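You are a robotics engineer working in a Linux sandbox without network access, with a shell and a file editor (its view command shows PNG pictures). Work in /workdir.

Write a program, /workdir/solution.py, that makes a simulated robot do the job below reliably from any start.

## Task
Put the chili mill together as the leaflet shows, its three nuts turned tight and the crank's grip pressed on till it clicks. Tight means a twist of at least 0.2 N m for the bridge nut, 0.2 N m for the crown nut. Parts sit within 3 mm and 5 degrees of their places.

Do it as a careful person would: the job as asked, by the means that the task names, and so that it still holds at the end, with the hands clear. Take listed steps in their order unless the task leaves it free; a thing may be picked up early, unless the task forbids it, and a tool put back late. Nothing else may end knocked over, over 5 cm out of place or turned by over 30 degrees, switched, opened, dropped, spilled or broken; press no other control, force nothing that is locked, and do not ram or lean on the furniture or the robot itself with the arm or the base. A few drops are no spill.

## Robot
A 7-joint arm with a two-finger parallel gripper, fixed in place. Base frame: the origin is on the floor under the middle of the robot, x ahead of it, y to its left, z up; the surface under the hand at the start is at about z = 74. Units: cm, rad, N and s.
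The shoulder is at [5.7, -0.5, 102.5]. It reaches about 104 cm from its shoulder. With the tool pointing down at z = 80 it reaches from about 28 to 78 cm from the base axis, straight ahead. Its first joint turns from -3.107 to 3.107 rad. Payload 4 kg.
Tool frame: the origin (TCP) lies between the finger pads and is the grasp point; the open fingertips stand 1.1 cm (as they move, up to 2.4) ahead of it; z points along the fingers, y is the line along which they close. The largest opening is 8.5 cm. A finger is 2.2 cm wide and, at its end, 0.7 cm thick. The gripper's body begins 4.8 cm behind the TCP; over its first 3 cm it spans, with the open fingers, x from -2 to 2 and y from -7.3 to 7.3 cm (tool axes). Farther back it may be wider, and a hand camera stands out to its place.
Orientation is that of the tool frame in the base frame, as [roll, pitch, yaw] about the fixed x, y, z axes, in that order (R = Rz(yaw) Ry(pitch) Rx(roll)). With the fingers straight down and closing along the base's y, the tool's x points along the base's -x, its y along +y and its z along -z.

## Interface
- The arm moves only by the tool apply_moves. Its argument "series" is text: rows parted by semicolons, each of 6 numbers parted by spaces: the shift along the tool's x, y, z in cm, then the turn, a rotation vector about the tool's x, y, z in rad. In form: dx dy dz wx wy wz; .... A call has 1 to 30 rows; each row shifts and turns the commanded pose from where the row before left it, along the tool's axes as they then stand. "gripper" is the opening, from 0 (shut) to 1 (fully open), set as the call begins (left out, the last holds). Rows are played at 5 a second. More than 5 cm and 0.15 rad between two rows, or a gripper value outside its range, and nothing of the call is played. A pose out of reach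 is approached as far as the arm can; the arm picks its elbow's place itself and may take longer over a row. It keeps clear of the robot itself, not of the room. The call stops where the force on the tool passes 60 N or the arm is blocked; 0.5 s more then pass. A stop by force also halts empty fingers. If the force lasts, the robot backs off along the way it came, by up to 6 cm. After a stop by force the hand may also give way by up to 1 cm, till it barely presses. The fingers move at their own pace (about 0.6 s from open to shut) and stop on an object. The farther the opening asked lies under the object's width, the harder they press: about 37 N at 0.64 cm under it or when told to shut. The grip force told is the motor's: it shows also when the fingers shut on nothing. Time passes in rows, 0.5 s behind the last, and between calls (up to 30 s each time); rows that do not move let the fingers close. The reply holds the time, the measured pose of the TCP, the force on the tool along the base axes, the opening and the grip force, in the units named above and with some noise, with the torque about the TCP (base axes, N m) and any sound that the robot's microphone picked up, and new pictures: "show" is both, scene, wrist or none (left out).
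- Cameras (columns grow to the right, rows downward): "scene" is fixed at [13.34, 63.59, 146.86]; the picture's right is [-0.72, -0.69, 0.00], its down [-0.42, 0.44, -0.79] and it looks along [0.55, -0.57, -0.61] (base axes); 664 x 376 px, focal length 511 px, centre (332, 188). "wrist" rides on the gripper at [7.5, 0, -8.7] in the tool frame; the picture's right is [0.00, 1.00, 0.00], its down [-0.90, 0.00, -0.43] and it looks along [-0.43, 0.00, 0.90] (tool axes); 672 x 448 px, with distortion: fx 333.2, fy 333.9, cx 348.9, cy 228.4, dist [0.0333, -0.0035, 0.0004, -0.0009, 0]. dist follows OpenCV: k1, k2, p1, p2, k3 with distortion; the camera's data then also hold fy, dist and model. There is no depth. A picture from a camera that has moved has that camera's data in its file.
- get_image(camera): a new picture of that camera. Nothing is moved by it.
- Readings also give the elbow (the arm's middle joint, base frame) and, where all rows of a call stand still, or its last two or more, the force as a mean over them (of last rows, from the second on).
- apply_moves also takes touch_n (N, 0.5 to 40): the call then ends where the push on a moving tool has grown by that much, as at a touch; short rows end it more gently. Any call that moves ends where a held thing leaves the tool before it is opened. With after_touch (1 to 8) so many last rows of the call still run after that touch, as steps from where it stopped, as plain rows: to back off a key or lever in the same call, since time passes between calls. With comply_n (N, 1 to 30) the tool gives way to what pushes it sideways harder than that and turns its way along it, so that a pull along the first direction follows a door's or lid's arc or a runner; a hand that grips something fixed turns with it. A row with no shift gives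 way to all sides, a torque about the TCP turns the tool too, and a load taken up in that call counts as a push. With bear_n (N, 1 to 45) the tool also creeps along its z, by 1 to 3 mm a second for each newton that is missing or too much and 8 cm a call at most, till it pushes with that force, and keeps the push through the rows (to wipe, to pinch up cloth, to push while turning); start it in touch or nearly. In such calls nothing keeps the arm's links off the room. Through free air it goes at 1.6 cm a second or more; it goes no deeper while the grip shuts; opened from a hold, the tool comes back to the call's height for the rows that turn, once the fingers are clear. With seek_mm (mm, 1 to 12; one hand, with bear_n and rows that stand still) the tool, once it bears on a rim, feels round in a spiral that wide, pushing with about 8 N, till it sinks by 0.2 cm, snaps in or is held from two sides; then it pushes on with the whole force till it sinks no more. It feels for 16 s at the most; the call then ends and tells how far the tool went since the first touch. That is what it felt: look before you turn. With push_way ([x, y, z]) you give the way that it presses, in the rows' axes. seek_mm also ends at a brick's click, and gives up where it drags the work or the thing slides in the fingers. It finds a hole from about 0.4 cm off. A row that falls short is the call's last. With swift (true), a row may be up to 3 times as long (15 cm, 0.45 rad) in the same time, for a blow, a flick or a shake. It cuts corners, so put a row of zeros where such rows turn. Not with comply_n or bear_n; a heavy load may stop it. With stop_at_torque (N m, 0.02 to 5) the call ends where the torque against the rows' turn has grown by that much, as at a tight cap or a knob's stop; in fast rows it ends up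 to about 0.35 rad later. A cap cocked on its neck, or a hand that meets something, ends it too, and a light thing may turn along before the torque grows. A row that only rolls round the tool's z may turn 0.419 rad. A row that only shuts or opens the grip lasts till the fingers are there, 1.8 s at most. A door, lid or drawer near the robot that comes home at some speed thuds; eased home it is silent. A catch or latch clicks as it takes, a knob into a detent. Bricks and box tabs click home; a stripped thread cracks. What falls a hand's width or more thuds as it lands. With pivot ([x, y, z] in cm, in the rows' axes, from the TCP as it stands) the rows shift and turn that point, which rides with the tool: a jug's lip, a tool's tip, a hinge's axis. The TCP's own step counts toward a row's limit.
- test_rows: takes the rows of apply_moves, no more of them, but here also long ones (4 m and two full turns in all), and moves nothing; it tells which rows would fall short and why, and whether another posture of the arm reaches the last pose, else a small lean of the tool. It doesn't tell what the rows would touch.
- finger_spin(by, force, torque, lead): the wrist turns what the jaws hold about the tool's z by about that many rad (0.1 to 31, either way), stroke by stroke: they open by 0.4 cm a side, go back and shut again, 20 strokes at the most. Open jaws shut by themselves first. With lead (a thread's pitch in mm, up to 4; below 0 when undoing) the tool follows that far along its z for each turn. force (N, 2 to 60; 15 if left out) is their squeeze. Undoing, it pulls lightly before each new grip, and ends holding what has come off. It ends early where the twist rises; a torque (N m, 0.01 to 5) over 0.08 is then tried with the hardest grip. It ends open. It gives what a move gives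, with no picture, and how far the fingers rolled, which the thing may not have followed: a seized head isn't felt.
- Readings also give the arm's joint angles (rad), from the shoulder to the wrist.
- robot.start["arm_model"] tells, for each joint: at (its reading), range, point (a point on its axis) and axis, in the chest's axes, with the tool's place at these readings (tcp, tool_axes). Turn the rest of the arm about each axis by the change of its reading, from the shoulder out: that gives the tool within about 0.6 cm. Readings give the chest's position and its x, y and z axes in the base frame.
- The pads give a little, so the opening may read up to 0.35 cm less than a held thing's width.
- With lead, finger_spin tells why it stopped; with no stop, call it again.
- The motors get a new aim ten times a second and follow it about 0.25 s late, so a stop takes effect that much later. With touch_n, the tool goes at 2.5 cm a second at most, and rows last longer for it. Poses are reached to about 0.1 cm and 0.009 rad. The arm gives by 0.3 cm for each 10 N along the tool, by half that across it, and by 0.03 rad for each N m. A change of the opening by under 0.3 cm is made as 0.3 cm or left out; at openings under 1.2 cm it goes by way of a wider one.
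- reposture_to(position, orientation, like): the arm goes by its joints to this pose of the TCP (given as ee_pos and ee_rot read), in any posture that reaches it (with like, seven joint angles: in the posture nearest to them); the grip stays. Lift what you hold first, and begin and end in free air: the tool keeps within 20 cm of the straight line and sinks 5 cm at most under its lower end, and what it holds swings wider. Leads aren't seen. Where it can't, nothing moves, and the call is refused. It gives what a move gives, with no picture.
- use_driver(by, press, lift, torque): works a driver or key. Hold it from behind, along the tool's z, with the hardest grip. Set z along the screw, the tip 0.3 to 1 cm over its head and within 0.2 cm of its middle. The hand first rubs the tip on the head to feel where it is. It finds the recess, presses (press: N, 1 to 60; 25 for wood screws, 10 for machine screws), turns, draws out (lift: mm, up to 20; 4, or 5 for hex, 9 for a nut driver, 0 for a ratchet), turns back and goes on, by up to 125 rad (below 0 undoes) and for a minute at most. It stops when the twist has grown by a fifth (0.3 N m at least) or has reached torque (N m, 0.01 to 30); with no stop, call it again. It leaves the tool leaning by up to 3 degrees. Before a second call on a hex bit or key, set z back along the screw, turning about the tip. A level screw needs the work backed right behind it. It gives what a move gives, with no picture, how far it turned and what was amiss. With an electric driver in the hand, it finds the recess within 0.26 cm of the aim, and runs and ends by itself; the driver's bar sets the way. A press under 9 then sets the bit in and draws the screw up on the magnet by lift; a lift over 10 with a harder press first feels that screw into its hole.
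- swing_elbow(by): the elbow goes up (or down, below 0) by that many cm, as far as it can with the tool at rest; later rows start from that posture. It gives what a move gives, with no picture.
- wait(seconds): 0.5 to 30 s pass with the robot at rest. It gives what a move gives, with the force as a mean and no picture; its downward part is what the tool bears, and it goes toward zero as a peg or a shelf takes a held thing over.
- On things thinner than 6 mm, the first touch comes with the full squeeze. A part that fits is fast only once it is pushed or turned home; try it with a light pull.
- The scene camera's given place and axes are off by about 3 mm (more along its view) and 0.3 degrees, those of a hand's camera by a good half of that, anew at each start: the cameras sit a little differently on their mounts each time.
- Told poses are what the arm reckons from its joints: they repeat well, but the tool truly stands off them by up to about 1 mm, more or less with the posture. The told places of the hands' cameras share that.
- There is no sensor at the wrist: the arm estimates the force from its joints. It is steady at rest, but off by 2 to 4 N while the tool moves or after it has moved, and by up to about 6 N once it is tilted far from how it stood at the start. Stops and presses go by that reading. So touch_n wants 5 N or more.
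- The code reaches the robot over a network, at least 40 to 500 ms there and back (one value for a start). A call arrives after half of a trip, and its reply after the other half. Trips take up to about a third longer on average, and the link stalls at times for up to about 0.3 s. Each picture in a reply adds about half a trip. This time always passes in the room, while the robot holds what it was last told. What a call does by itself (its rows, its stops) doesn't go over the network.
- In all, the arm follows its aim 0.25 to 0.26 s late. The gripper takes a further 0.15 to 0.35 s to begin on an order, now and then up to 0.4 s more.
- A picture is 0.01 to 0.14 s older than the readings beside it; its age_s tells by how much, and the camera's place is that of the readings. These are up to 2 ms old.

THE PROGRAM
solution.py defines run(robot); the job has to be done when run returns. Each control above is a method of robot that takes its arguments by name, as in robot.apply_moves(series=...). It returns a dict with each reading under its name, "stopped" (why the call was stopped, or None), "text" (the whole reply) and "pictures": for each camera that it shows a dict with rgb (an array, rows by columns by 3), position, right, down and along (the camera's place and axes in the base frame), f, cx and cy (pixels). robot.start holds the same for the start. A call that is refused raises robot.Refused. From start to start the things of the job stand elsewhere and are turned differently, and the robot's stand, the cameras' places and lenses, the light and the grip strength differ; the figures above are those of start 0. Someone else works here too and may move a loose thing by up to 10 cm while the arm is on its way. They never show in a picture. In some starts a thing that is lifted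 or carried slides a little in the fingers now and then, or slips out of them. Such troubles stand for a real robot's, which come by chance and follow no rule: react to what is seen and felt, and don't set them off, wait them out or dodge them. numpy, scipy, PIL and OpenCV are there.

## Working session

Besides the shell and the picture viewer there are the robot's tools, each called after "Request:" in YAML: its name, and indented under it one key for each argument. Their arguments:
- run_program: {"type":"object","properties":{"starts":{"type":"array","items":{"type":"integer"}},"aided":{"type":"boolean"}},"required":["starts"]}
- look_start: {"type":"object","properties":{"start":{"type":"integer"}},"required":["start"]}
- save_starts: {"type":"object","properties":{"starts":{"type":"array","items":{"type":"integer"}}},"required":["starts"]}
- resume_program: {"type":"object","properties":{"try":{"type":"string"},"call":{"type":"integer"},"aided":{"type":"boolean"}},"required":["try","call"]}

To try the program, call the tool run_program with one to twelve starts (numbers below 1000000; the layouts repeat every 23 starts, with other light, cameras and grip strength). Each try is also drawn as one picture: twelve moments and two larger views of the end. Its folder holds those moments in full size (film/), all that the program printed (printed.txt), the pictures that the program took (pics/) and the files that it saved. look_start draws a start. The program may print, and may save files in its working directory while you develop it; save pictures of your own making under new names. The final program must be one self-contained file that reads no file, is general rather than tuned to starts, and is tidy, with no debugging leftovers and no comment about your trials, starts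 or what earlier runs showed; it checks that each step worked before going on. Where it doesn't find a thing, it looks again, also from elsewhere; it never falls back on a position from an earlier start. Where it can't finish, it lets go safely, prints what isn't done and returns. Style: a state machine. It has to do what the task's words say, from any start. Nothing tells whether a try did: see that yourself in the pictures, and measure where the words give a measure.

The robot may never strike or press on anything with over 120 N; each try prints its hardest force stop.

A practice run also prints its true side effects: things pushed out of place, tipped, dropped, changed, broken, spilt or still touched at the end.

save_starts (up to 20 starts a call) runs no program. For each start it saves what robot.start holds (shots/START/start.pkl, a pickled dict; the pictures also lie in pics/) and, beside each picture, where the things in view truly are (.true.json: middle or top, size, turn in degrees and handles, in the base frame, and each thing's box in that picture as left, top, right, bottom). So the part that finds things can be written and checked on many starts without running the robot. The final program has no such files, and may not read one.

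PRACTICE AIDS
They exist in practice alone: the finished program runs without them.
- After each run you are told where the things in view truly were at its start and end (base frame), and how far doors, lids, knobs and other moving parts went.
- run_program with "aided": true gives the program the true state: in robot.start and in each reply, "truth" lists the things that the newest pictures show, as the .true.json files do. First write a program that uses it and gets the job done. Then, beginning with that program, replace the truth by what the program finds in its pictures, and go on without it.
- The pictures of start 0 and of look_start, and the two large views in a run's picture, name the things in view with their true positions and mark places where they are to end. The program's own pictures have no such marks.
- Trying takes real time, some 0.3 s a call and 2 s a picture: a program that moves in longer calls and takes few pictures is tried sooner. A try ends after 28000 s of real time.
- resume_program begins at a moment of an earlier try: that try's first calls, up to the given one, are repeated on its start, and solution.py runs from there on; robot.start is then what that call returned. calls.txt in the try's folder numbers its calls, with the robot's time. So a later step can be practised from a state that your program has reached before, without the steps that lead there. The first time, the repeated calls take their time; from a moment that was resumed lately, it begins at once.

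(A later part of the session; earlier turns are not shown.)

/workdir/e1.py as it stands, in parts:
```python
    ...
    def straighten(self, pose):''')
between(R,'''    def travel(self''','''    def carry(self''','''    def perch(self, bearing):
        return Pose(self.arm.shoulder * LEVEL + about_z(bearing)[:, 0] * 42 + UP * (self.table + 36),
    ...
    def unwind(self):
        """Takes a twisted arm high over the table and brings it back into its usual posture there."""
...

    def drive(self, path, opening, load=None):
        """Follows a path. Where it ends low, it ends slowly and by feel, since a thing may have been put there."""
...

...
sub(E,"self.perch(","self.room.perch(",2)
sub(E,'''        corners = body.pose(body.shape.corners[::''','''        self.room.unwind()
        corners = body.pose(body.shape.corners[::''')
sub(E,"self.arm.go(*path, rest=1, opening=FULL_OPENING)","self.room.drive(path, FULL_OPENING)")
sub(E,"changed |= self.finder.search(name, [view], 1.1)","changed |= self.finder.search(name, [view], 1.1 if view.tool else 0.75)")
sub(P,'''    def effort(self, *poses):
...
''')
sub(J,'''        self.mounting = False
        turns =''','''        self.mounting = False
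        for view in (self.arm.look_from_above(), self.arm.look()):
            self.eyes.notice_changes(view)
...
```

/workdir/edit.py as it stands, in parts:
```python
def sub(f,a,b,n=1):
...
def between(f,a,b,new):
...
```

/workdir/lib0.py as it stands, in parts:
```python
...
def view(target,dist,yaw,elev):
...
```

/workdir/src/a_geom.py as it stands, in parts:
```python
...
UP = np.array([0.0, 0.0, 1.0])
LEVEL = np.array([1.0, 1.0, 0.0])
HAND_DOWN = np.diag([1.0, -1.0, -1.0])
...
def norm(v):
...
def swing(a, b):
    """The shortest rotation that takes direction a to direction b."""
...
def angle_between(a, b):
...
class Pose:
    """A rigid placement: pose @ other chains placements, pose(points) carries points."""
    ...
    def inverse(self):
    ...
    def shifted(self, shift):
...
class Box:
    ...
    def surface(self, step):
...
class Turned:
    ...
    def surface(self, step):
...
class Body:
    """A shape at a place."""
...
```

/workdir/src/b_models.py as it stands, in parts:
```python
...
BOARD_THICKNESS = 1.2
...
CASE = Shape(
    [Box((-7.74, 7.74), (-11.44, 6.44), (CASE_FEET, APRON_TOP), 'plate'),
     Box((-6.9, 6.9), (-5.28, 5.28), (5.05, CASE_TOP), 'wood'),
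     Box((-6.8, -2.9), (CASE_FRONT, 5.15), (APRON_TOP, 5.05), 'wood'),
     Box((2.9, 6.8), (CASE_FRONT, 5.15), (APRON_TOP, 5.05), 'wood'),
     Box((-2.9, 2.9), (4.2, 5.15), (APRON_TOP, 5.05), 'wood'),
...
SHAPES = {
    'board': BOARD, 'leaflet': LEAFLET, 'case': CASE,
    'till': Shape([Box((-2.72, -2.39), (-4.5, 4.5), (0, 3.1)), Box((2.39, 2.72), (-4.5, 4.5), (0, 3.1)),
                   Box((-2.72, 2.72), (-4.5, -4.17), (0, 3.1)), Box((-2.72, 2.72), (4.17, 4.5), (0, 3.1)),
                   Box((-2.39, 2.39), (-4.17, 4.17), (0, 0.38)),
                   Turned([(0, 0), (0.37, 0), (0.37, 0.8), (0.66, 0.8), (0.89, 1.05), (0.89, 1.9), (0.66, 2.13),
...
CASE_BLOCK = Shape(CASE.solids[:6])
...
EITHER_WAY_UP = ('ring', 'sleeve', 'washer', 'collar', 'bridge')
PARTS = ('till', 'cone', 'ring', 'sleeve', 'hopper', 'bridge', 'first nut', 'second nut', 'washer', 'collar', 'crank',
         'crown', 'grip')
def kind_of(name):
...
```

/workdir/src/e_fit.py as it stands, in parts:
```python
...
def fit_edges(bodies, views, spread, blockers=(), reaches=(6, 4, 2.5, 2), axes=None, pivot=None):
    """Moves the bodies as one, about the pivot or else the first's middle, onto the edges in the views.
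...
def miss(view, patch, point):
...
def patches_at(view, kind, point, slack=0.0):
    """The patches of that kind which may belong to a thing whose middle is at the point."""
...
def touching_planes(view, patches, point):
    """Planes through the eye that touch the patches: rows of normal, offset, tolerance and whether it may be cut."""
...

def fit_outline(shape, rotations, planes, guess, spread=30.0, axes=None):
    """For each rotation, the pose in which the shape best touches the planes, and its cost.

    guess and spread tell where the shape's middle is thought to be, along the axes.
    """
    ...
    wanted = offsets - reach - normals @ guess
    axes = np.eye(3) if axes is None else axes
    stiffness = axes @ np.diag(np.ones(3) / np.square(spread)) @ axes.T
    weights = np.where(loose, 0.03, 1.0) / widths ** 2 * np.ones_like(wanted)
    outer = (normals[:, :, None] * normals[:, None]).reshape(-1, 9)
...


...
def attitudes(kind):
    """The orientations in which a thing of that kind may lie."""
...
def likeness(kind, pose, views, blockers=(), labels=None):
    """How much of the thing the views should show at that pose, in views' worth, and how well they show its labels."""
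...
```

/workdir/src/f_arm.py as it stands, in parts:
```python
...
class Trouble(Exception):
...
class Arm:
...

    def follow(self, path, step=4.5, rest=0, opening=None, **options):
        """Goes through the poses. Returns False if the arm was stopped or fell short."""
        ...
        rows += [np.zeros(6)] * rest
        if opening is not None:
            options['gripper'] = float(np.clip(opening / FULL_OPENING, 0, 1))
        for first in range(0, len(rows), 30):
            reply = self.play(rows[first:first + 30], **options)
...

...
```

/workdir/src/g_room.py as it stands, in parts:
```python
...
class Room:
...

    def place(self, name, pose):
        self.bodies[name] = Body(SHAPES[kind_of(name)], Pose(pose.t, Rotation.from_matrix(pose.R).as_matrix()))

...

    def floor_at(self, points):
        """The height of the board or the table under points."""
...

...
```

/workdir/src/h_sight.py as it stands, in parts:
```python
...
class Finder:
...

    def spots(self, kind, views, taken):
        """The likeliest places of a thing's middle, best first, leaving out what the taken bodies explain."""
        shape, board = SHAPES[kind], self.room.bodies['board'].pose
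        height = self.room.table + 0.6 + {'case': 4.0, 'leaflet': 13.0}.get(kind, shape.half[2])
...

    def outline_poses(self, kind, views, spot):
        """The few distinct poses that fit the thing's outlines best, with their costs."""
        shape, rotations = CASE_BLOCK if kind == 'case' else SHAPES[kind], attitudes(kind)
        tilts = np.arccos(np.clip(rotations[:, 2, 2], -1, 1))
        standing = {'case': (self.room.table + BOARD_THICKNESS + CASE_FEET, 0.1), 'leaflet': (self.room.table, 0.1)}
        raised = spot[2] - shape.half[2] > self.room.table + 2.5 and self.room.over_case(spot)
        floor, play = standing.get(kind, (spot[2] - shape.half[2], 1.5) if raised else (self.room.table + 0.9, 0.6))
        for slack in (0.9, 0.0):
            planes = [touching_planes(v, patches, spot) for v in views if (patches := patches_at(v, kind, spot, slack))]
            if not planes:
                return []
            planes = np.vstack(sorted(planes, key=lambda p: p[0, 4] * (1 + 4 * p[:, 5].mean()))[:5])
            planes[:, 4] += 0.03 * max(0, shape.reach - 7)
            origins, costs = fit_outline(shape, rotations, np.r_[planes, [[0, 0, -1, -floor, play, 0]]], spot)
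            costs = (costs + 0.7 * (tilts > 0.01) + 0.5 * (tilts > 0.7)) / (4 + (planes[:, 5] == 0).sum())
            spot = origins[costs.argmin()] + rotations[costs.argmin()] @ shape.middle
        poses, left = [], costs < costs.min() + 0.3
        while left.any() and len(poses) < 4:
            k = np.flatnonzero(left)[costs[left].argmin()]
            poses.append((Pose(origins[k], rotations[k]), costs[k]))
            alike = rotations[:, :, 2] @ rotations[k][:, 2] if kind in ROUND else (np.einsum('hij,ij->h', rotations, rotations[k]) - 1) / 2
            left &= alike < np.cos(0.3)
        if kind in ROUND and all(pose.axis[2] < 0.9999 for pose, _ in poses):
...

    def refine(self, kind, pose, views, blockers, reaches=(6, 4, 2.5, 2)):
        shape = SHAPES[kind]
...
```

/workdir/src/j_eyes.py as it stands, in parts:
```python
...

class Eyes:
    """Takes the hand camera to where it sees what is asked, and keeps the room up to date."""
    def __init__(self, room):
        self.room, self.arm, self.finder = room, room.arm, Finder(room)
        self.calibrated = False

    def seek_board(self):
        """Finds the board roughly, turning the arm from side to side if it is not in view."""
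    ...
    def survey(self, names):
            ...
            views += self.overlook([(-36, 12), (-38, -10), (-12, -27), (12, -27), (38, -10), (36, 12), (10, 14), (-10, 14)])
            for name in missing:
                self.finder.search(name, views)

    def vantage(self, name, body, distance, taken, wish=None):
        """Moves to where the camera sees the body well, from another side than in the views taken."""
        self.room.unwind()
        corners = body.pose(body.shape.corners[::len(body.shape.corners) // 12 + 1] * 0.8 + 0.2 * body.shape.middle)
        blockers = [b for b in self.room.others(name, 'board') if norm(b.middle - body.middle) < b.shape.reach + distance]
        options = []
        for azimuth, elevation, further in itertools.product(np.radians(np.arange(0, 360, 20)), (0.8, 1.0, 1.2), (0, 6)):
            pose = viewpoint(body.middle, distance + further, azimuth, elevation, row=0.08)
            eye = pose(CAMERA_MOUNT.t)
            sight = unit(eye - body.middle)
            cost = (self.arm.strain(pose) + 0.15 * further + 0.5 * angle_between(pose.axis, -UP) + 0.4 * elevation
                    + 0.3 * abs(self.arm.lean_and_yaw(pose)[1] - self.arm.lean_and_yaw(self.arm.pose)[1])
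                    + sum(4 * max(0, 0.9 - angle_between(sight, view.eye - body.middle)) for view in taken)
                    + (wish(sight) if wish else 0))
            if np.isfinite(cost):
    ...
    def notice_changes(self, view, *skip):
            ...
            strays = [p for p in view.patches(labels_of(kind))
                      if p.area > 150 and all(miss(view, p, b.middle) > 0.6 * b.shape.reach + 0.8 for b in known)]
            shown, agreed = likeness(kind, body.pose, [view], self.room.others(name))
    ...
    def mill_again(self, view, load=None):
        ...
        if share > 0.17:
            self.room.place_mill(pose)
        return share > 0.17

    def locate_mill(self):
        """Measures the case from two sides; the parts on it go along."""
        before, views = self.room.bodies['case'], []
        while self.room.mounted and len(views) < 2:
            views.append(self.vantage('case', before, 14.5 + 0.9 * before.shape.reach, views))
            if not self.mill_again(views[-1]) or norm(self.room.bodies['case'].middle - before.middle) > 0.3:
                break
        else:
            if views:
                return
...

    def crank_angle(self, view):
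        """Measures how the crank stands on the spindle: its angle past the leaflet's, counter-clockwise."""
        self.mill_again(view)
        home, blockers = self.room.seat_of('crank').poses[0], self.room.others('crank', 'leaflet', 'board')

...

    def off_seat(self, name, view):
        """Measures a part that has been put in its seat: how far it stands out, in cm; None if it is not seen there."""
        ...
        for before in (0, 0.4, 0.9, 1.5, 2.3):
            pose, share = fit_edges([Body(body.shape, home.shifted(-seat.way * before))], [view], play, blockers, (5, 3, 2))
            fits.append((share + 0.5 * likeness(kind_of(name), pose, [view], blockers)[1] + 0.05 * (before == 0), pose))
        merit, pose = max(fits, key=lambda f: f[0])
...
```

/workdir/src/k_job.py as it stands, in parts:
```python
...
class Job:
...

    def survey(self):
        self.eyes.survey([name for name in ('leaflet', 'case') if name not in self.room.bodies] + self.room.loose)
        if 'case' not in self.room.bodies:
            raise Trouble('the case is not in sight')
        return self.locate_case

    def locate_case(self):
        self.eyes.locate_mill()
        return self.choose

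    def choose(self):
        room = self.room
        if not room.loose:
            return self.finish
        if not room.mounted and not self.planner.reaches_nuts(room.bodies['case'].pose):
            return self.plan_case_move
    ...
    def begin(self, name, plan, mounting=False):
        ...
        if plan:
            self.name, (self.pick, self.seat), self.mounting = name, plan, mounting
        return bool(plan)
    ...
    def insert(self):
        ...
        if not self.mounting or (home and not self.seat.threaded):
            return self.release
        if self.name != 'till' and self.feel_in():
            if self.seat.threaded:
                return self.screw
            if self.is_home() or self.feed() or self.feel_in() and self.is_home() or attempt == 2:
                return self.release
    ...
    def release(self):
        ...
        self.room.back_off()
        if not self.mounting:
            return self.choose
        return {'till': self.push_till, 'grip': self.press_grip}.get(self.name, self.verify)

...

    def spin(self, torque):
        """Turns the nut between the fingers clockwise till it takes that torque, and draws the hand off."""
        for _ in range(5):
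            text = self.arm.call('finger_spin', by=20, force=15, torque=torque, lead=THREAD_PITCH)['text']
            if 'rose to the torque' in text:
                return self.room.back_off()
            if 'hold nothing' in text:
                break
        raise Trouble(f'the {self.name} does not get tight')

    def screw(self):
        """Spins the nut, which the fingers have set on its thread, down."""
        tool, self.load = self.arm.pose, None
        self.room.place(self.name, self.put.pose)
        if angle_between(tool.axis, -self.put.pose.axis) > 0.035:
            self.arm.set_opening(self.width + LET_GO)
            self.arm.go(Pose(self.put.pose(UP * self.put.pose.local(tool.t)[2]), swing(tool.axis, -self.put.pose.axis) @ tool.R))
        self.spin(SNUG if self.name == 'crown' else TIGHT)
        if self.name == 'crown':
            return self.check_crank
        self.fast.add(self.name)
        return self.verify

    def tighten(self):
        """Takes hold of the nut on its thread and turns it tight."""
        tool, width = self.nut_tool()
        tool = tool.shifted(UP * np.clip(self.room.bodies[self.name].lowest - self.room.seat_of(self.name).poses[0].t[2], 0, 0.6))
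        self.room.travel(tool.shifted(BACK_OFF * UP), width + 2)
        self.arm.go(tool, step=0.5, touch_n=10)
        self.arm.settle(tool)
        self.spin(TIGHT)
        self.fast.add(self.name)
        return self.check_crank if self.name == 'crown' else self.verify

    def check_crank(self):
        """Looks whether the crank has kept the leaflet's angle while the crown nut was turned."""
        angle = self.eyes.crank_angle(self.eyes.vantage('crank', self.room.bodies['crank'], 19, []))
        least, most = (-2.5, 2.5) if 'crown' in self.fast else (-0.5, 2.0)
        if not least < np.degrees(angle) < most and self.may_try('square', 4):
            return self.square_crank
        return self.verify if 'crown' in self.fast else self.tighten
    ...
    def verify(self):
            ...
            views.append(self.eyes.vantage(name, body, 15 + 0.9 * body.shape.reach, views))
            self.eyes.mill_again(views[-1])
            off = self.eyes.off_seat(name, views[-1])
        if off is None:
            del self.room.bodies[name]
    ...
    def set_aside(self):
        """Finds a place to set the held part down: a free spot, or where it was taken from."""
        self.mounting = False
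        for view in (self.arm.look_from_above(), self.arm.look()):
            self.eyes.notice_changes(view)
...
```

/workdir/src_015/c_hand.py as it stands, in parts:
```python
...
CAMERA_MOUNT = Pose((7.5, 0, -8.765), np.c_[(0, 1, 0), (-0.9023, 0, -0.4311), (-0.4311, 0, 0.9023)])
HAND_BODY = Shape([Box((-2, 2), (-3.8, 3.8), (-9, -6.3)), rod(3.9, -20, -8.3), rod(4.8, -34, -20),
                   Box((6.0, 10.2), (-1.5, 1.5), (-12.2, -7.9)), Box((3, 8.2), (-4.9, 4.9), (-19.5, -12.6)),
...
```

```bash
cd /workdir; cp -r src src_018; cat edit.py; python - <<'E'
from edit import *
sub(C,"Box((-2, 2), (-3.8, 3.8), (-9, -6.3))","Box((-2, 2), (-3.8, 3.8), (-9, -4.8))")
# room
between(R,"    def place(self, name, pose):","    def floor_at",'''    def with_case_at(self, pose):
        """The case and the parts that sit on it, as they would stand with the case at that pose."""
        if 'case' not in self.bodies:
            return {'case': Body(CASE, pose)}
        change = pose @ self.bodies['case'].pose.inverse()
        names = ['case'] + self.mounted + [name for name in self.loose[:1] if name in self.bodies and self.at_seat(name)]
        return {name: Body(self.bodies[name].shape, change @ self.bodies[name].pose) for name in names}

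    def place(self, name, pose):
        """Enters a thing's pose; the parts on the case go along with it."""
        moved = self.with_case_at(pose) if name == 'case' else {name: Body(SHAPES[kind_of(name)], pose)}
        for other, body in moved.items():
            self.bodies[other] = Body(body.shape, Pose(body.pose.t, Rotation.from_matrix(body.pose.R).as_matrix()))

''')
between(R,"    def drive(self","    def carry(",'''    def free_hand(self, opening):
        """Gives the empty hand that opening, after moving it away from things that the fingers would meet."""
        self.unwind()
        arm = self.arm
        if abs(opening - arm.opening) > 0.3:
            def is_clear(pose):
                return all(self.hand_gap(pose, width, cap=0.7) > 0.6 for width in np.linspace(arm.opening, opening, 6))

            if not is_clear(arm.pose):
                path = self.way_out(arm.pose, arm.opening, None)[1:]
                arm.follow(path[:next((k + 1 for k, pose in enumerate(path) if is_clear(pose)), None)], rest=1)
            arm.set_opening(opening)

    def drive(self, path, opening, load=None):
        """Follows a path. Where it ends low, it ends slowly and by feel, since a thing may have been put there."""
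        poses = [p for a, b in zip([self.arm.pose] + path, path) for p in self.arm.between(a, b)]
        points = np.concatenate([*hand_points(round(opening, 1))] + ([load.pose(load.shape.corners)] if load else []))
        high = [k for k, pose in enumerate(poses) if pose(points)[:, 2].min() > self.table + TALLEST]
        swift = high[-1] + 1 if high else 0
        if swift:
            self.arm.go(*poses[:swift], rest=int(swift == len(poses)))
        if swift < len(poses):
            self.arm.go(*poses[swift:], rest=1, touch_n=18)

    def travel(self, goal, opening, load=None):
        """Moves the hand to the goal by a free way. An empty hand takes the opening first."""
        if load is None:
            self.free_hand(opening)
        start = self.arm.pose
        for margin in (1.8, 0.9):
            path = self.route(start, goal, opening, load, margin)
            if path:
                return self.drive(path, opening, load)
        out, back = self.way_out(start, opening, load), self.way_out(goal, opening, load)
        for steps in (2, 5, 11):
            path = self.route(out[steps], back[steps], opening, load, 0.9)
            if path:
                return self.drive(out[1:steps + 1] + path + back[steps - 1::-1], opening, load)
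        raise Trouble('there is no free way for the hand')

''')
sub(A,"def follow(self, path, step=4.5, rest=0, opening=None, **options):","def follow(self, path, step=4.5, rest=0, **options):")
sub(A,"""        if opening is not None:
            options['gripper'] = float(np.clip(opening / FULL_OPENING, 0, 1))
""","")
sub(E,"        self.room.unwind()\n","        self.room.free_hand(FULL_OPENING)\n")
sub(E,"            self.room.place_mill(pose)\n        return share > 0.17","            self.room.place('case', pose)\n        return share > 0.17")
between(E,"    def locate_mill(self):","    def crank_angle",'''    def locate_mill(self):
        """Measures the case from two sides; the parts on it go along."""
        before, views = self.room.bodies['case'], []
        while len(views) < 2:
            views.append(self.vantage('case', before, 14.5 + 0.9 * before.shape.reach, views))
            if not self.mill_again(views[-1]) or norm(self.room.bodies['case'].pose.t - before.pose.t) > 0.3:
                return self.inspect('case')

''')
E
grep -n "def highest\|def lowest\|class Body" -A8 src/a_geom.py | head -60; sed -n 1,30p src/a_geom.py
```

```text
def sub(f,a,b,n=1):
    s=open(f).read(); assert s.count(a)>=1,(f,a); assert n==0 or s.count(a)==n,(f,a,s.count(a)); open(f,'w').write(s.replace(a,b))
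def between(f,a,b,new):
    "replaces from marker a up to (not including) marker b"
    s=open(f).read(); i=s.index(a); j=s.index(b,i+1) if b else len(s); open(f,'w').write(s[:i]+new+s[j:])
G,B,H,C,F,A,R,S,P,E,J=[f'/workdir/src/{n}.py' for n in 'a_geom b_models c_hand d_camera e_fit f_arm g_room h_sight i_plan j_eyes k_job'.split()]
300:class Body:
301-    """A shape at a place."""
302-
303-    def __init__(self, shape, pose):
304-        self.shape, self.pose = shape, pose
305-        self.middle = pose(shape.middle)
306-        heights = shape.corners @ pose.R[2] + pose.t[2]
307-        self.lowest, self.highest = float(heights.min()), float(heights.max())
308-
import base64
import collections
import copy
import functools
import itertools
import math
import zlib

import cv2
import numpy as np
from scipy.spatial import ConvexHull
from scipy.spatial.transform import Rotation

UP = np.array([0.0, 0.0, 1.0])
LEVEL = np.array([1.0, 1.0, 0.0])
HAND_DOWN = np.diag([1.0, -1.0, -1.0])


# ---------------------------------------------------------------- poses

def unit(v):
    v = np.asarray(v, float)
    return v / ((norm(v) if v.ndim == 1 else np.linalg.norm(v, axis=-1, keepdims=True)) + 1e-12)


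def norm(v):
    return math.sqrt(np.dot(v, v))


def cross(a, b):Traceback (most recent call last):
  File "<stdin>", line 2, in <module>
  File "/workdir/edit.py", line 2, in sub
    s=open(f).read(); assert s.count(a)>=1,(f,a); assert n==0 or s.count(a)==n,(f,a,s.count(a)); open(f,'w').write(s.replace(a,b))
                             ^^^^^^^^^^^^^
AssertionError: ('/workdir/src/d_camera.py', 'Box((-2, 2), (-3.8, 3.8), (-9, -6.3))')
```

```bash
cd /workdir; python - <<'E'
from edit import *
sub(H,"Box((-2, 2), (-3.8, 3.8), (-9, -6.3))","Box((-2, 2), (-3.8, 3.8), (-9, -4.8))")
# room
between(R,"    def place(self, name, pose):","    def floor_at",'''    def with_case_at(self, pose):
        """The case and the parts that sit on it, as they would stand with the case at that pose."""
        if 'case' not in self.bodies:
            return {'case': Body(CASE, pose)}
        change = pose @ self.bodies['case'].pose.inverse()
        names = ['case'] + self.mounted + [name for name in self.loose[:1] if name in self.bodies and self.at_seat(name)]
        return {name: Body(self.bodies[name].shape, change @ self.bodies[name].pose) for name in names}

    def place(self, name, pose):
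        """Enters a thing's pose; the parts on the case go along with it."""
        moved = self.with_case_at(pose) if name == 'case' else {name: Body(SHAPES[kind_of(name)], pose)}
        for other, body in moved.items():
            self.bodies[other] = Body(body.shape, Pose(body.pose.t, Rotation.from_matrix(body.pose.R).as_matrix()))

''')
between(R,"    def drive(self","    def carry(",'''    def free_hand(self, opening):
        """Gives the empty hand that opening, after moving it away from things that the fingers would meet."""
        self.unwind()
        arm = self.arm
        if abs(opening - arm.opening) > 0.3:
            def is_clear(pose):
                return all(self.hand_gap(pose, width, cap=0.7) > 0.6 for width in np.linspace(arm.opening, opening, 6))

            if not is_clear(arm.pose):
                path = self.way_out(arm.pose, arm.opening, None)[1:]
                arm.follow(path[:next((k + 1 for k, pose in enumerate(path) if is_clear(pose)), None)], rest=1)
            arm.set_opening(opening)

    def drive(self, path, opening, load=None):
        """Follows a path. Where it ends low, it ends slowly and by feel, since a thing may have been put there."""
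        poses = [p for a, b in zip([self.arm.pose] + path, path) for p in self.arm.between(a, b)]
        points = np.concatenate([*hand_points(round(opening, 1))] + ([load.pose(load.shape.corners)] if load else []))
        high = [k for k, pose in enumerate(poses) if pose(points)[:, 2].min() > self.table + TALLEST]
        swift = high[-1] + 1 if high else 0
        if swift:
            self.arm.go(*poses[:swift], rest=int(swift == len(poses)))
        if swift < len(poses):
            self.arm.go(*poses[swift:], rest=1, touch_n=18)

    def travel(self, goal, opening, load=None):
        """Moves the hand to the goal by a free way. An empty hand takes the opening first."""
        if load is None:
            self.free_hand(opening)
        start = self.arm.pose
        for margin in (1.8, 0.9):
            path = self.route(start, goal, opening, load, margin)
            if path:
                return self.drive(path, opening, load)
        out, back = self.way_out(start, opening, load), self.way_out(goal, opening, load)
        for steps in (2, 5, 11):
            path = self.route(out[steps], back[steps], opening, load, 0.9)
            if path:
                return self.drive(out[1:steps + 1] + path + back[steps - 1::-1], opening, load)
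        raise Trouble('there is no free way for the hand')

''')
sub(A,"def follow(self, path, step=4.5, rest=0, opening=None, **options):","def follow(self, path, step=4.5, rest=0, **options):")
sub(A,"""        if opening is not None:
            options['gripper'] = float(np.clip(opening / FULL_OPENING, 0, 1))
""","")
sub(E,"        self.room.unwind()\n","        self.room.free_hand(FULL_OPENING)\n")
sub(E,"            self.room.place_mill(pose)\n        return share > 0.17","            self.room.place('case', pose)\n        return share > 0.17")
between(E,"    def locate_mill(self):","    def crank_angle",'''    def locate_mill(self):
        """Checks the place of the mill from two sides, and measures it anew if it is bare or has moved."""
        before, views = self.room.bodies['case'], []
        while self.room.mounted and len(views) < 2:
            views.append(self.vantage('case', before, 14.5 + 0.9 * before.shape.reach, views))
            if not self.mill_again(views[-1]) or norm(self.room.bodies['case'].pose.t - before.pose.t) > 0.3:
                return self.inspect('case')
        if not views:
            self.inspect('case')

''')
sub(E,"        self.calibrated = False\n","        self.calibrated = False\n        self.dice = np.random.default_rng(0)\n")
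sub(E,"+ (wish(sight) if wish else 0))","+ (wish(sight) if wish else 0) + self.dice.uniform(0, 0.2))")
sub(E,"""            for name in missing:
                self.finder.search(name, views)
""","""            for name in missing:
                if not self.finder.search(name, views):
                    self.follow_hints(name, views)

    def follow_hints(self, name, views):
        \"\"\"Looks from close by at the spots where the views show something like the thing.\"\"\"
        shape = SHAPES[kind_of(name)]
        for spot in self.finder.spots(name, views)[:3]:
            close = []
            with contextlib.suppress(Trouble):
                while len(close) < 2:
                    close.append(self.vantage(name, Body(shape, Pose(spot - shape.middle)), 17 + shape.reach, close))
            if close and self.finder.search(name, close):
                return
""")
sub(G,"import collections\n","import collections\nimport contextlib\n")
sub(E,"""                      if p.area > 150 and all(""","""                      if p.area > 150 and miss(view, p, body.middle) < NUDGED + body.shape.reach
                      and all(""")
sub(E,"changed |= self.finder.search(name, [view], 1.1 if view.tool else 0.75)","changed |= self.finder.search(name, [view], 1.1 if view.tool else 0.75, NUDGED)")
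sub(E,"class Eyes:","NUDGED = 12.0\n\n\nclass Eyes:")
# sight
sub(S,'''    def spots(self, kind, views, taken):
        """The likeliest places of a thing's middle, best first, leaving out what the taken bodies explain."""
        shape,''','''    def twins(self, name):
        return [body for other, body in self.room.bodies.items() if kind_of(other) == kind_of(name) and other != name]

    def spots(self, name, views):
        """The likeliest places of a thing's middle, best first, leaving out what its twin explains."""
        kind, taken = kind_of(name), self.twins(name)
        shape,''')
between(S,"    def outline_poses(","        poses, left =",'''    def outline_poses(self, kind, views, spot):
        """The few distinct poses that fit the thing's outlines best, with their costs."""
        shape, rotations = CASE_BLOCK if kind == 'case' else SHAPES[kind], attitudes(kind)
        tilts = np.arccos(np.clip(rotations[:, 2, 2], -1, 1))
        standing = {'case': self.room.table + BOARD_THICKNESS, 'leaflet': self.room.table}.get(kind)
        raised = spot[2] - shape.half[2] > self.room.table + 2.5 and self.room.over_case(spot)
        floor, play = (spot[2] - shape.half[2], 1.5) if raised else (self.room.table + 0.9, 0.6)
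        if standing:
            spot = spot * LEVEL + UP * (standing + shape.middle[2])
        for slack in (0.9, 0.0):
            planes = [touching_planes(v, patches, spot) for v in views if (patches := patches_at(v, kind, spot, slack))]
            if not planes:
                return []
            planes = np.vstack(sorted(planes, key=lambda p: p[0, 4] * (1 + 4 * p[:, 5].mean()))[:5])
            planes[:, 4] += 0.03 * max(0, shape.reach - 7)
            if standing:
                origins, costs = fit_outline(shape, rotations, planes, spot, (30, 30, 0.001))
            else:
                origins, costs = fit_outline(shape, rotations, np.r_[planes, [[0, 0, -1, -floor, play, 0]]], spot, (30, 30, 30))
            costs = (costs + 0.7 * (tilts > 0.01) + 0.5 * (tilts > 0.7)) / (4 + (planes[:, 5] == 0).sum())
            spot = origins[costs.argmin()] + rotations[costs.argmin()] @ shape.middle
''')
sub(F,"guess, spread=30.0, axes=None):","guess, spread):")
sub(F,"is thought to be, along the axes.","is thought to be.")
sub(F,"""    axes = np.eye(3) if axes is None else axes
    stiffness = axes @ np.diag(np.ones(3) / np.square(spread)) @ axes.T
""","""    stiffness = np.diag(1 / np.square(spread))
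""")
between(S,"    def refine(self",None,'''    def refine(self, kind, pose, views, blockers):
        """The pose drawn onto the edges in the views, and the share of the edges that bear it out."""
        shape = SHAPES[kind]
        if kind == 'leaflet':
            return pose, 0.5
        if kind == 'case':
            return fit_edges([Body(shape, pose)], views, [0.4, 0.4, 0.01, 0, 0, 0.1], blockers, (12, 8, 5, 3, 2))
        pose, share = fit_edges([Body(shape, pose)], views, [0.3, 0.3, 0.2, 0.1, 0.1, 0.1], blockers)
        level = self.level(kind, pose)
        if level is not None:
            body = Body(shape, level)
            drop = body.lowest - self.room.floor_at(body.middle)
            rests = abs(drop) < 0.35
            flat = rests and kind != 'crank' and np.ptp(self.room.floor_at(level(shape.corners))) == 0
            level, agreed = fit_edges([Body(shape, level.shifted(-UP * drop * rests))], views,
                                      [0.1, 0.1, 0.01 if rests else 0.1, 0, 0, 0.05], blockers, (4, 2.5, 2))
            if agreed > share - (0.25 if flat else 0.06):
                return level, max(agreed, share) + 0.04
        return pose, share

    def unrest(self, name, pose):
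        """How far the thing would reach into the table or the board, or float over all that could bear it."""
        points = SHAPES[kind_of(name)].surface()
        sunk = -self.room.gap(points, pose, [other for other in self.room.bodies if other != 'board'], 0.0)
        return max(sunk, self.room.gap(points, pose, (name,), 0.5))

    def estimate(self, name, views, spot):
        """The pose of the thing near that spot and how sure that is, from 0 to about 1; (None, 0) if it is not there."""
        kind, shape = kind_of(name), SHAPES[kind_of(name)]

        def judge(pose, cost):
            middle = pose(shape.middle)
            bodies = {**self.room.bodies, **(self.room.with_case_at(pose) if name == 'case' else {})}
            blockers = [body for other, body in bodies.items()
                        if other == 'board' or other not in (name, 'leaflet') and norm(body.middle - middle) < 25]
            near = [v for v in views if v.tool and v.frames(pose(shape.corners)).any()]
            near = sorted(near, key=lambda v: norm(v.eye - middle) + 30 * (not v.shows(middle[None])[0]))[:3]
            pose, share = self.refine(kind, pose, near, blockers) if near else (pose, 0.3)
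            shown, agreed = likeness(kind, pose, views, blockers)
            merit = share + 0.8 * agreed + 0.25 * telltale(kind, pose, views) - 0.5 * cost
            if near and name in PARTS:
                merit -= np.clip(self.unrest(name, pose) - 0.12, 0, 0.25)
            return merit * (agreed > 0.45 and shown > 0.3), pose, cost

        merit, pose, cost = max([(0.0, None, 0.0)] + [judge(*guess) for guess in self.outline_poses(kind, views, spot)],
                                key=lambda found: found[0])
        if pose and kind in WAIST:
            waist = Pose(UP * WAIST[kind])
            merit, pose, _ = max((merit, pose, cost), judge(pose @ waist @ Pose(R=HAND_DOWN) @ waist.inverse(), cost),
                                 key=lambda found: found[0])
        return pose, merit

    def search(self, name, views, least=0.45, within=np.inf):
        """Looks for the thing anywhere, or within some distance of its last place, and enters it in the room.

        Returns whether it was found.
        """
        best, last = (None, least), self.room.bodies.get(name)
        for spot in self.spots(name, views):
            if last is None or norm(spot - last.middle) < within:
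                pose, merit = self.estimate(name, views, spot)
                if merit > best[1] and all(norm(pose(twin.shape.middle) - twin.middle) > 1.2 for twin in self.twins(name)):
                    best = (pose, merit)
            if best[1] > 1.0:
                break
        if best[0] is not None:
            self.room.place(name, best[0])
        return best[0] is not None
''')
sub(B,"PARTS = (","WAIST = {'nut': 0.95, 'crown': 1.0, 'grip': 1.9}\nPARTS = (")
# job
between(J,"    def survey(self):","    def choose(",'''    def survey(self):
        """Looks at everything anew; at the mill first, if its place is known."""
        known = 'case' in self.room.bodies
        if known:
            self.eyes.locate_mill()
        self.eyes.survey([name for name in ('leaflet', 'case') if name not in self.room.bodies] + self.room.loose)
        if 'case' not in self.room.bodies:
            raise Trouble('the case is not in sight')
        return self.choose if known else self.locate_case

    def locate_case(self):
        self.eyes.locate_mill()
        return self.choose

''')
sub(J,"        self.mounting = False\n\n    def run","        self.mounting = self.rescuing = False\n\n    def run")
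sub(J,"self.name, (self.pick, self.seat), self.mounting = name, plan, mounting","self.name, (self.pick, self.seat), self.mounting, self.rescuing = name, plan, mounting, False")
sub(J,"""        if not self.mounting:
            return self.choose
        return {'till'""","""        if not self.mounting:
            return self.survey if self.rescuing else self.choose
        return {'till'""")
sub(J,"""was taken from.\"\"\"
        self.mounting = False
""","""was taken from.\"\"\"
        self.mounting, self.rescuing = False, True
""")
sub(J,"""            return self.release
        if self.name != 'till' and self.feel_in():
""","""            return self.release
        if self.seat.threaded and self.left_to_go() < 0:
            raise Trouble(f'the {self.name} drops over the thread')
        if self.name != 'till' and self.feel_in():
""")
between(J,"    def spin(self","    def check_crank",'''    def spin(self, torque):
        """Turns the nut between the fingers clockwise and draws the hand off. Returns whether it took that torque."""
        for _ in range(5):
            reply = self.arm.call('finger_spin', by=20, force=15, torque=torque, lead=THREAD_PITCH)
            if reply['stopped'] or reply['fingers rolled'] < 10:
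                break
        self.arm.set_opening(HOLDS[kind_of(self.name)][0].width + 1.3)
        self.room.back_off()
        return 'rose to the torque' in reply['text']

    def screw(self):
        """Spins the nut, which the fingers have set on its thread, down."""
        tool, hold, nut = self.arm.pose, self.pick.grasp.hold, self.put.pose.shifted(UP * self.left_to_go())
        self.load = None
        self.room.place(self.name, self.put.pose)
        square = Pose(nut(hold.frame.t + UP * (tip_reach(hold.width) - 0.7)), swing(tool.axis, -nut.axis) @ tool.R)
        if angle_between(tool.axis, square.axis) > 0.035 or tool.t[2] > square.t[2] + 0.25:
            self.arm.set_opening(self.width + LET_GO)
            self.arm.go(square, rest=1)
        if self.name == 'crown':
            self.spin(SNUG)
            return self.check_crank
        if self.spin(TIGHT):
            self.fast.add(self.name)
        return self.verify

    def tighten(self):
        """Takes hold of the nut on its thread and turns it tight."""
        if not self.may_try(('tighten', self.name), 8):
            raise Trouble(f'the {self.name} does not get tight')
        tool, width = self.nut_tool()
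        tool = tool.shifted(UP * np.clip(self.room.bodies[self.name].lowest - self.room.seat_of(self.name).poses[0].t[2], 0, 0.6))
        self.room.travel(tool.shifted(BACK_OFF * UP), width + 2)
        self.arm.go(tool, step=0.5, touch_n=10)
        self.arm.settle(tool)
        if self.spin(TIGHT):
            self.fast.add(self.name)
        return self.check_crank if self.name == 'crown' else self.verify

''')
sub(J,"""            self.eyes.mill_again(views[-1])
            off = self.eyes.off_seat(name, views[-1])
""","""            if not self.eyes.mill_again(views[-1]):
                self.eyes.locate_mill()
            off = self.eyes.off_seat(name, views)
""")
sub(J,"""        angle = self.eyes.crank_angle(self.eyes.vantage('crank', self.room.bodies['crank'], 19, []))
""","""        view = self.eyes.vantage('crank', self.room.bodies['crank'], 19, [])
        if not self.eyes.mill_again(view):
            self.eyes.locate_mill()
        angle = self.eyes.crank_angle(view)
""")
sub(E,"""counter-clockwise.\"\"\"
        self.mill_again(view)
""","""counter-clockwise.\"\"\"
""")
sub(E,"def off_seat(self, name, view):","def off_seat(self, name, views):")
sub(E,"before))], [view], play, blockers, (5, 3, 2))","before))], views, play, blockers, (5, 3, 2))")
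sub(E,"likeness(kind_of(name), pose, [view], blockers)[1] + 0.05","likeness(kind_of(name), pose, views, blockers)[1] + 0.05")
E
python names.py; grep -n "fingers rolled" -r runs/014_start9/*.txt | head -2; cat tsurvey.py | head -40
```

```text
undefined set()
no attr {'SIGHT', 'CELL'}
unused set()
runs/014_start9/log.txt:102:   #157 t417 finger_spin by=20 force=15 torque=0.3 lead=2.0 -> [64.85  4.95 92.39] F[-0.1 -0.4  0.8] w3.89 fingers rolled: 16.581 | strokes: 6
runs/014_start9/log.txt:104:   #159 t489 finger_spin by=20 force=15 torque=0.3 lead=2.0 -> [64.88  4.92 92.18] F[ 0.3 -1.2  1.7] w3.89 fingers rolled: 15.708 | strokes: 6
from labels import *
def perr(kind,p,q):
    sh=SHAPES[kind]; d=norm(p(sh.middle)-q(sh.middle))
    a=angle_between(p.axis,q.axis)
    if kind in EITHER_WAY_UP: a=min(a,np.pi-a)
    if kind not in ROUND:
        b=angle_between(p.R[:,0],q.R[:,0]); a=max(a,min(b,np.pi-b) if kind=='bridge' else b)
    return d,np.degrees(a)
if __name__=='__main__':
  for r in [RUNS[i] for i in eval(sys.argv[1])]:
    t0=time.time(); T,vs=load_data(r); P=unpack(pickle.load(open(f'runs/{r}/poses.pkl','rb'))[3]); n=int(r.split('start')[1])
    s=pickle.load(open(f'shots/{n}/start.pkl','rb')); first=[View(s['pictures']['scene']),View(s['pictures']['wrist'],8.5)]
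    b0=find_board(first,74); c=camera_correction(vs[:6])
    for v in vs[:6]: v.camera=v.told@c
    views=vs[:6]+first[:1]; room=Room(None); b=find_board(vs[:6],74); b,sh=fit_edges([Body(BOARD,b)],vs[:6],[1,1,.3,0,0,.05],reaches=(12,8,4,2)); room.bodies['board']=Body(BOARD,b); F=Finder(room)
    out=[f"board0 {perr('board',b0,P['board'])[0]:.0f}" if b0 else 'NOBOARD','board %.2f %.1f'%perr('board',b,P['board'])]; worst=[0,0]
    for name in ('leaflet','case')+PARTS:
        k=kind_of(name)
        if not F.search(name,views): out.append(name+' MISSING'); continue
        d,a=min(perr(k,room.bodies[name].pose,P[q]) for q in (['nutA','nutB'] if k=='nut' else [k]))
        if d>(0.25 if k!='leaflet' else 1.5) or a>6: out.append(f'{name} {d:.2f} {a:.0f}')
    print(r,f'{time.time()-t0:.1f}s','; '.join(out),flush=True)
```

```bash
cd /workdir; tail -3 train3.log; ps aux | grep train.py | head -3; ls -la *.npz; wc -l src/*.py
```

```text
49000 5660 0.2181 [92, 94, 81, 82, 86, 67, 48, 84, 60, 63, 76, 72, 90, 87, 72, 72, 79, 64, 85, 90, 56]
49500 5703 0.2247 [91, 93, 75, 86, 84, 65, 51, 86, 66, 57, 70, 73, 86, 89, 64, 42, 78, 63, 83, 91, 53]
50000 5765 0.2091 [92, 93, 81, 85, 84, 64, 48, 86, 63, 51, 75, 65, 90, 87, 62, 60, 85, 59, 86, 91, 56]
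agent     8680  0.0  0.0   4324  2668 ?        S    02:05   0:00 grep train.py
-rw-r--r-- 1 agent agent 441574 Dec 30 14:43 net1.npz
-rw-r--r-- 1 agent agent 441574 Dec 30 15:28 net2.npz
-rw-r--r-- 1 agent agent 441574 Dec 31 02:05 net3.npz
   311 src/a_geom.py
    72 src/b_models.py
    54 src/c_hand.py
   177 src/d_camera.py
   170 src/e_fit.py
   130 src/f_arm.py
   209 src/g_room.py
   171 src/h_sight.py
   309 src/i_plan.py
   237 src/j_eyes.py
   421 src/k_job.py
   949 src/z_weights.py
  3210 total
```

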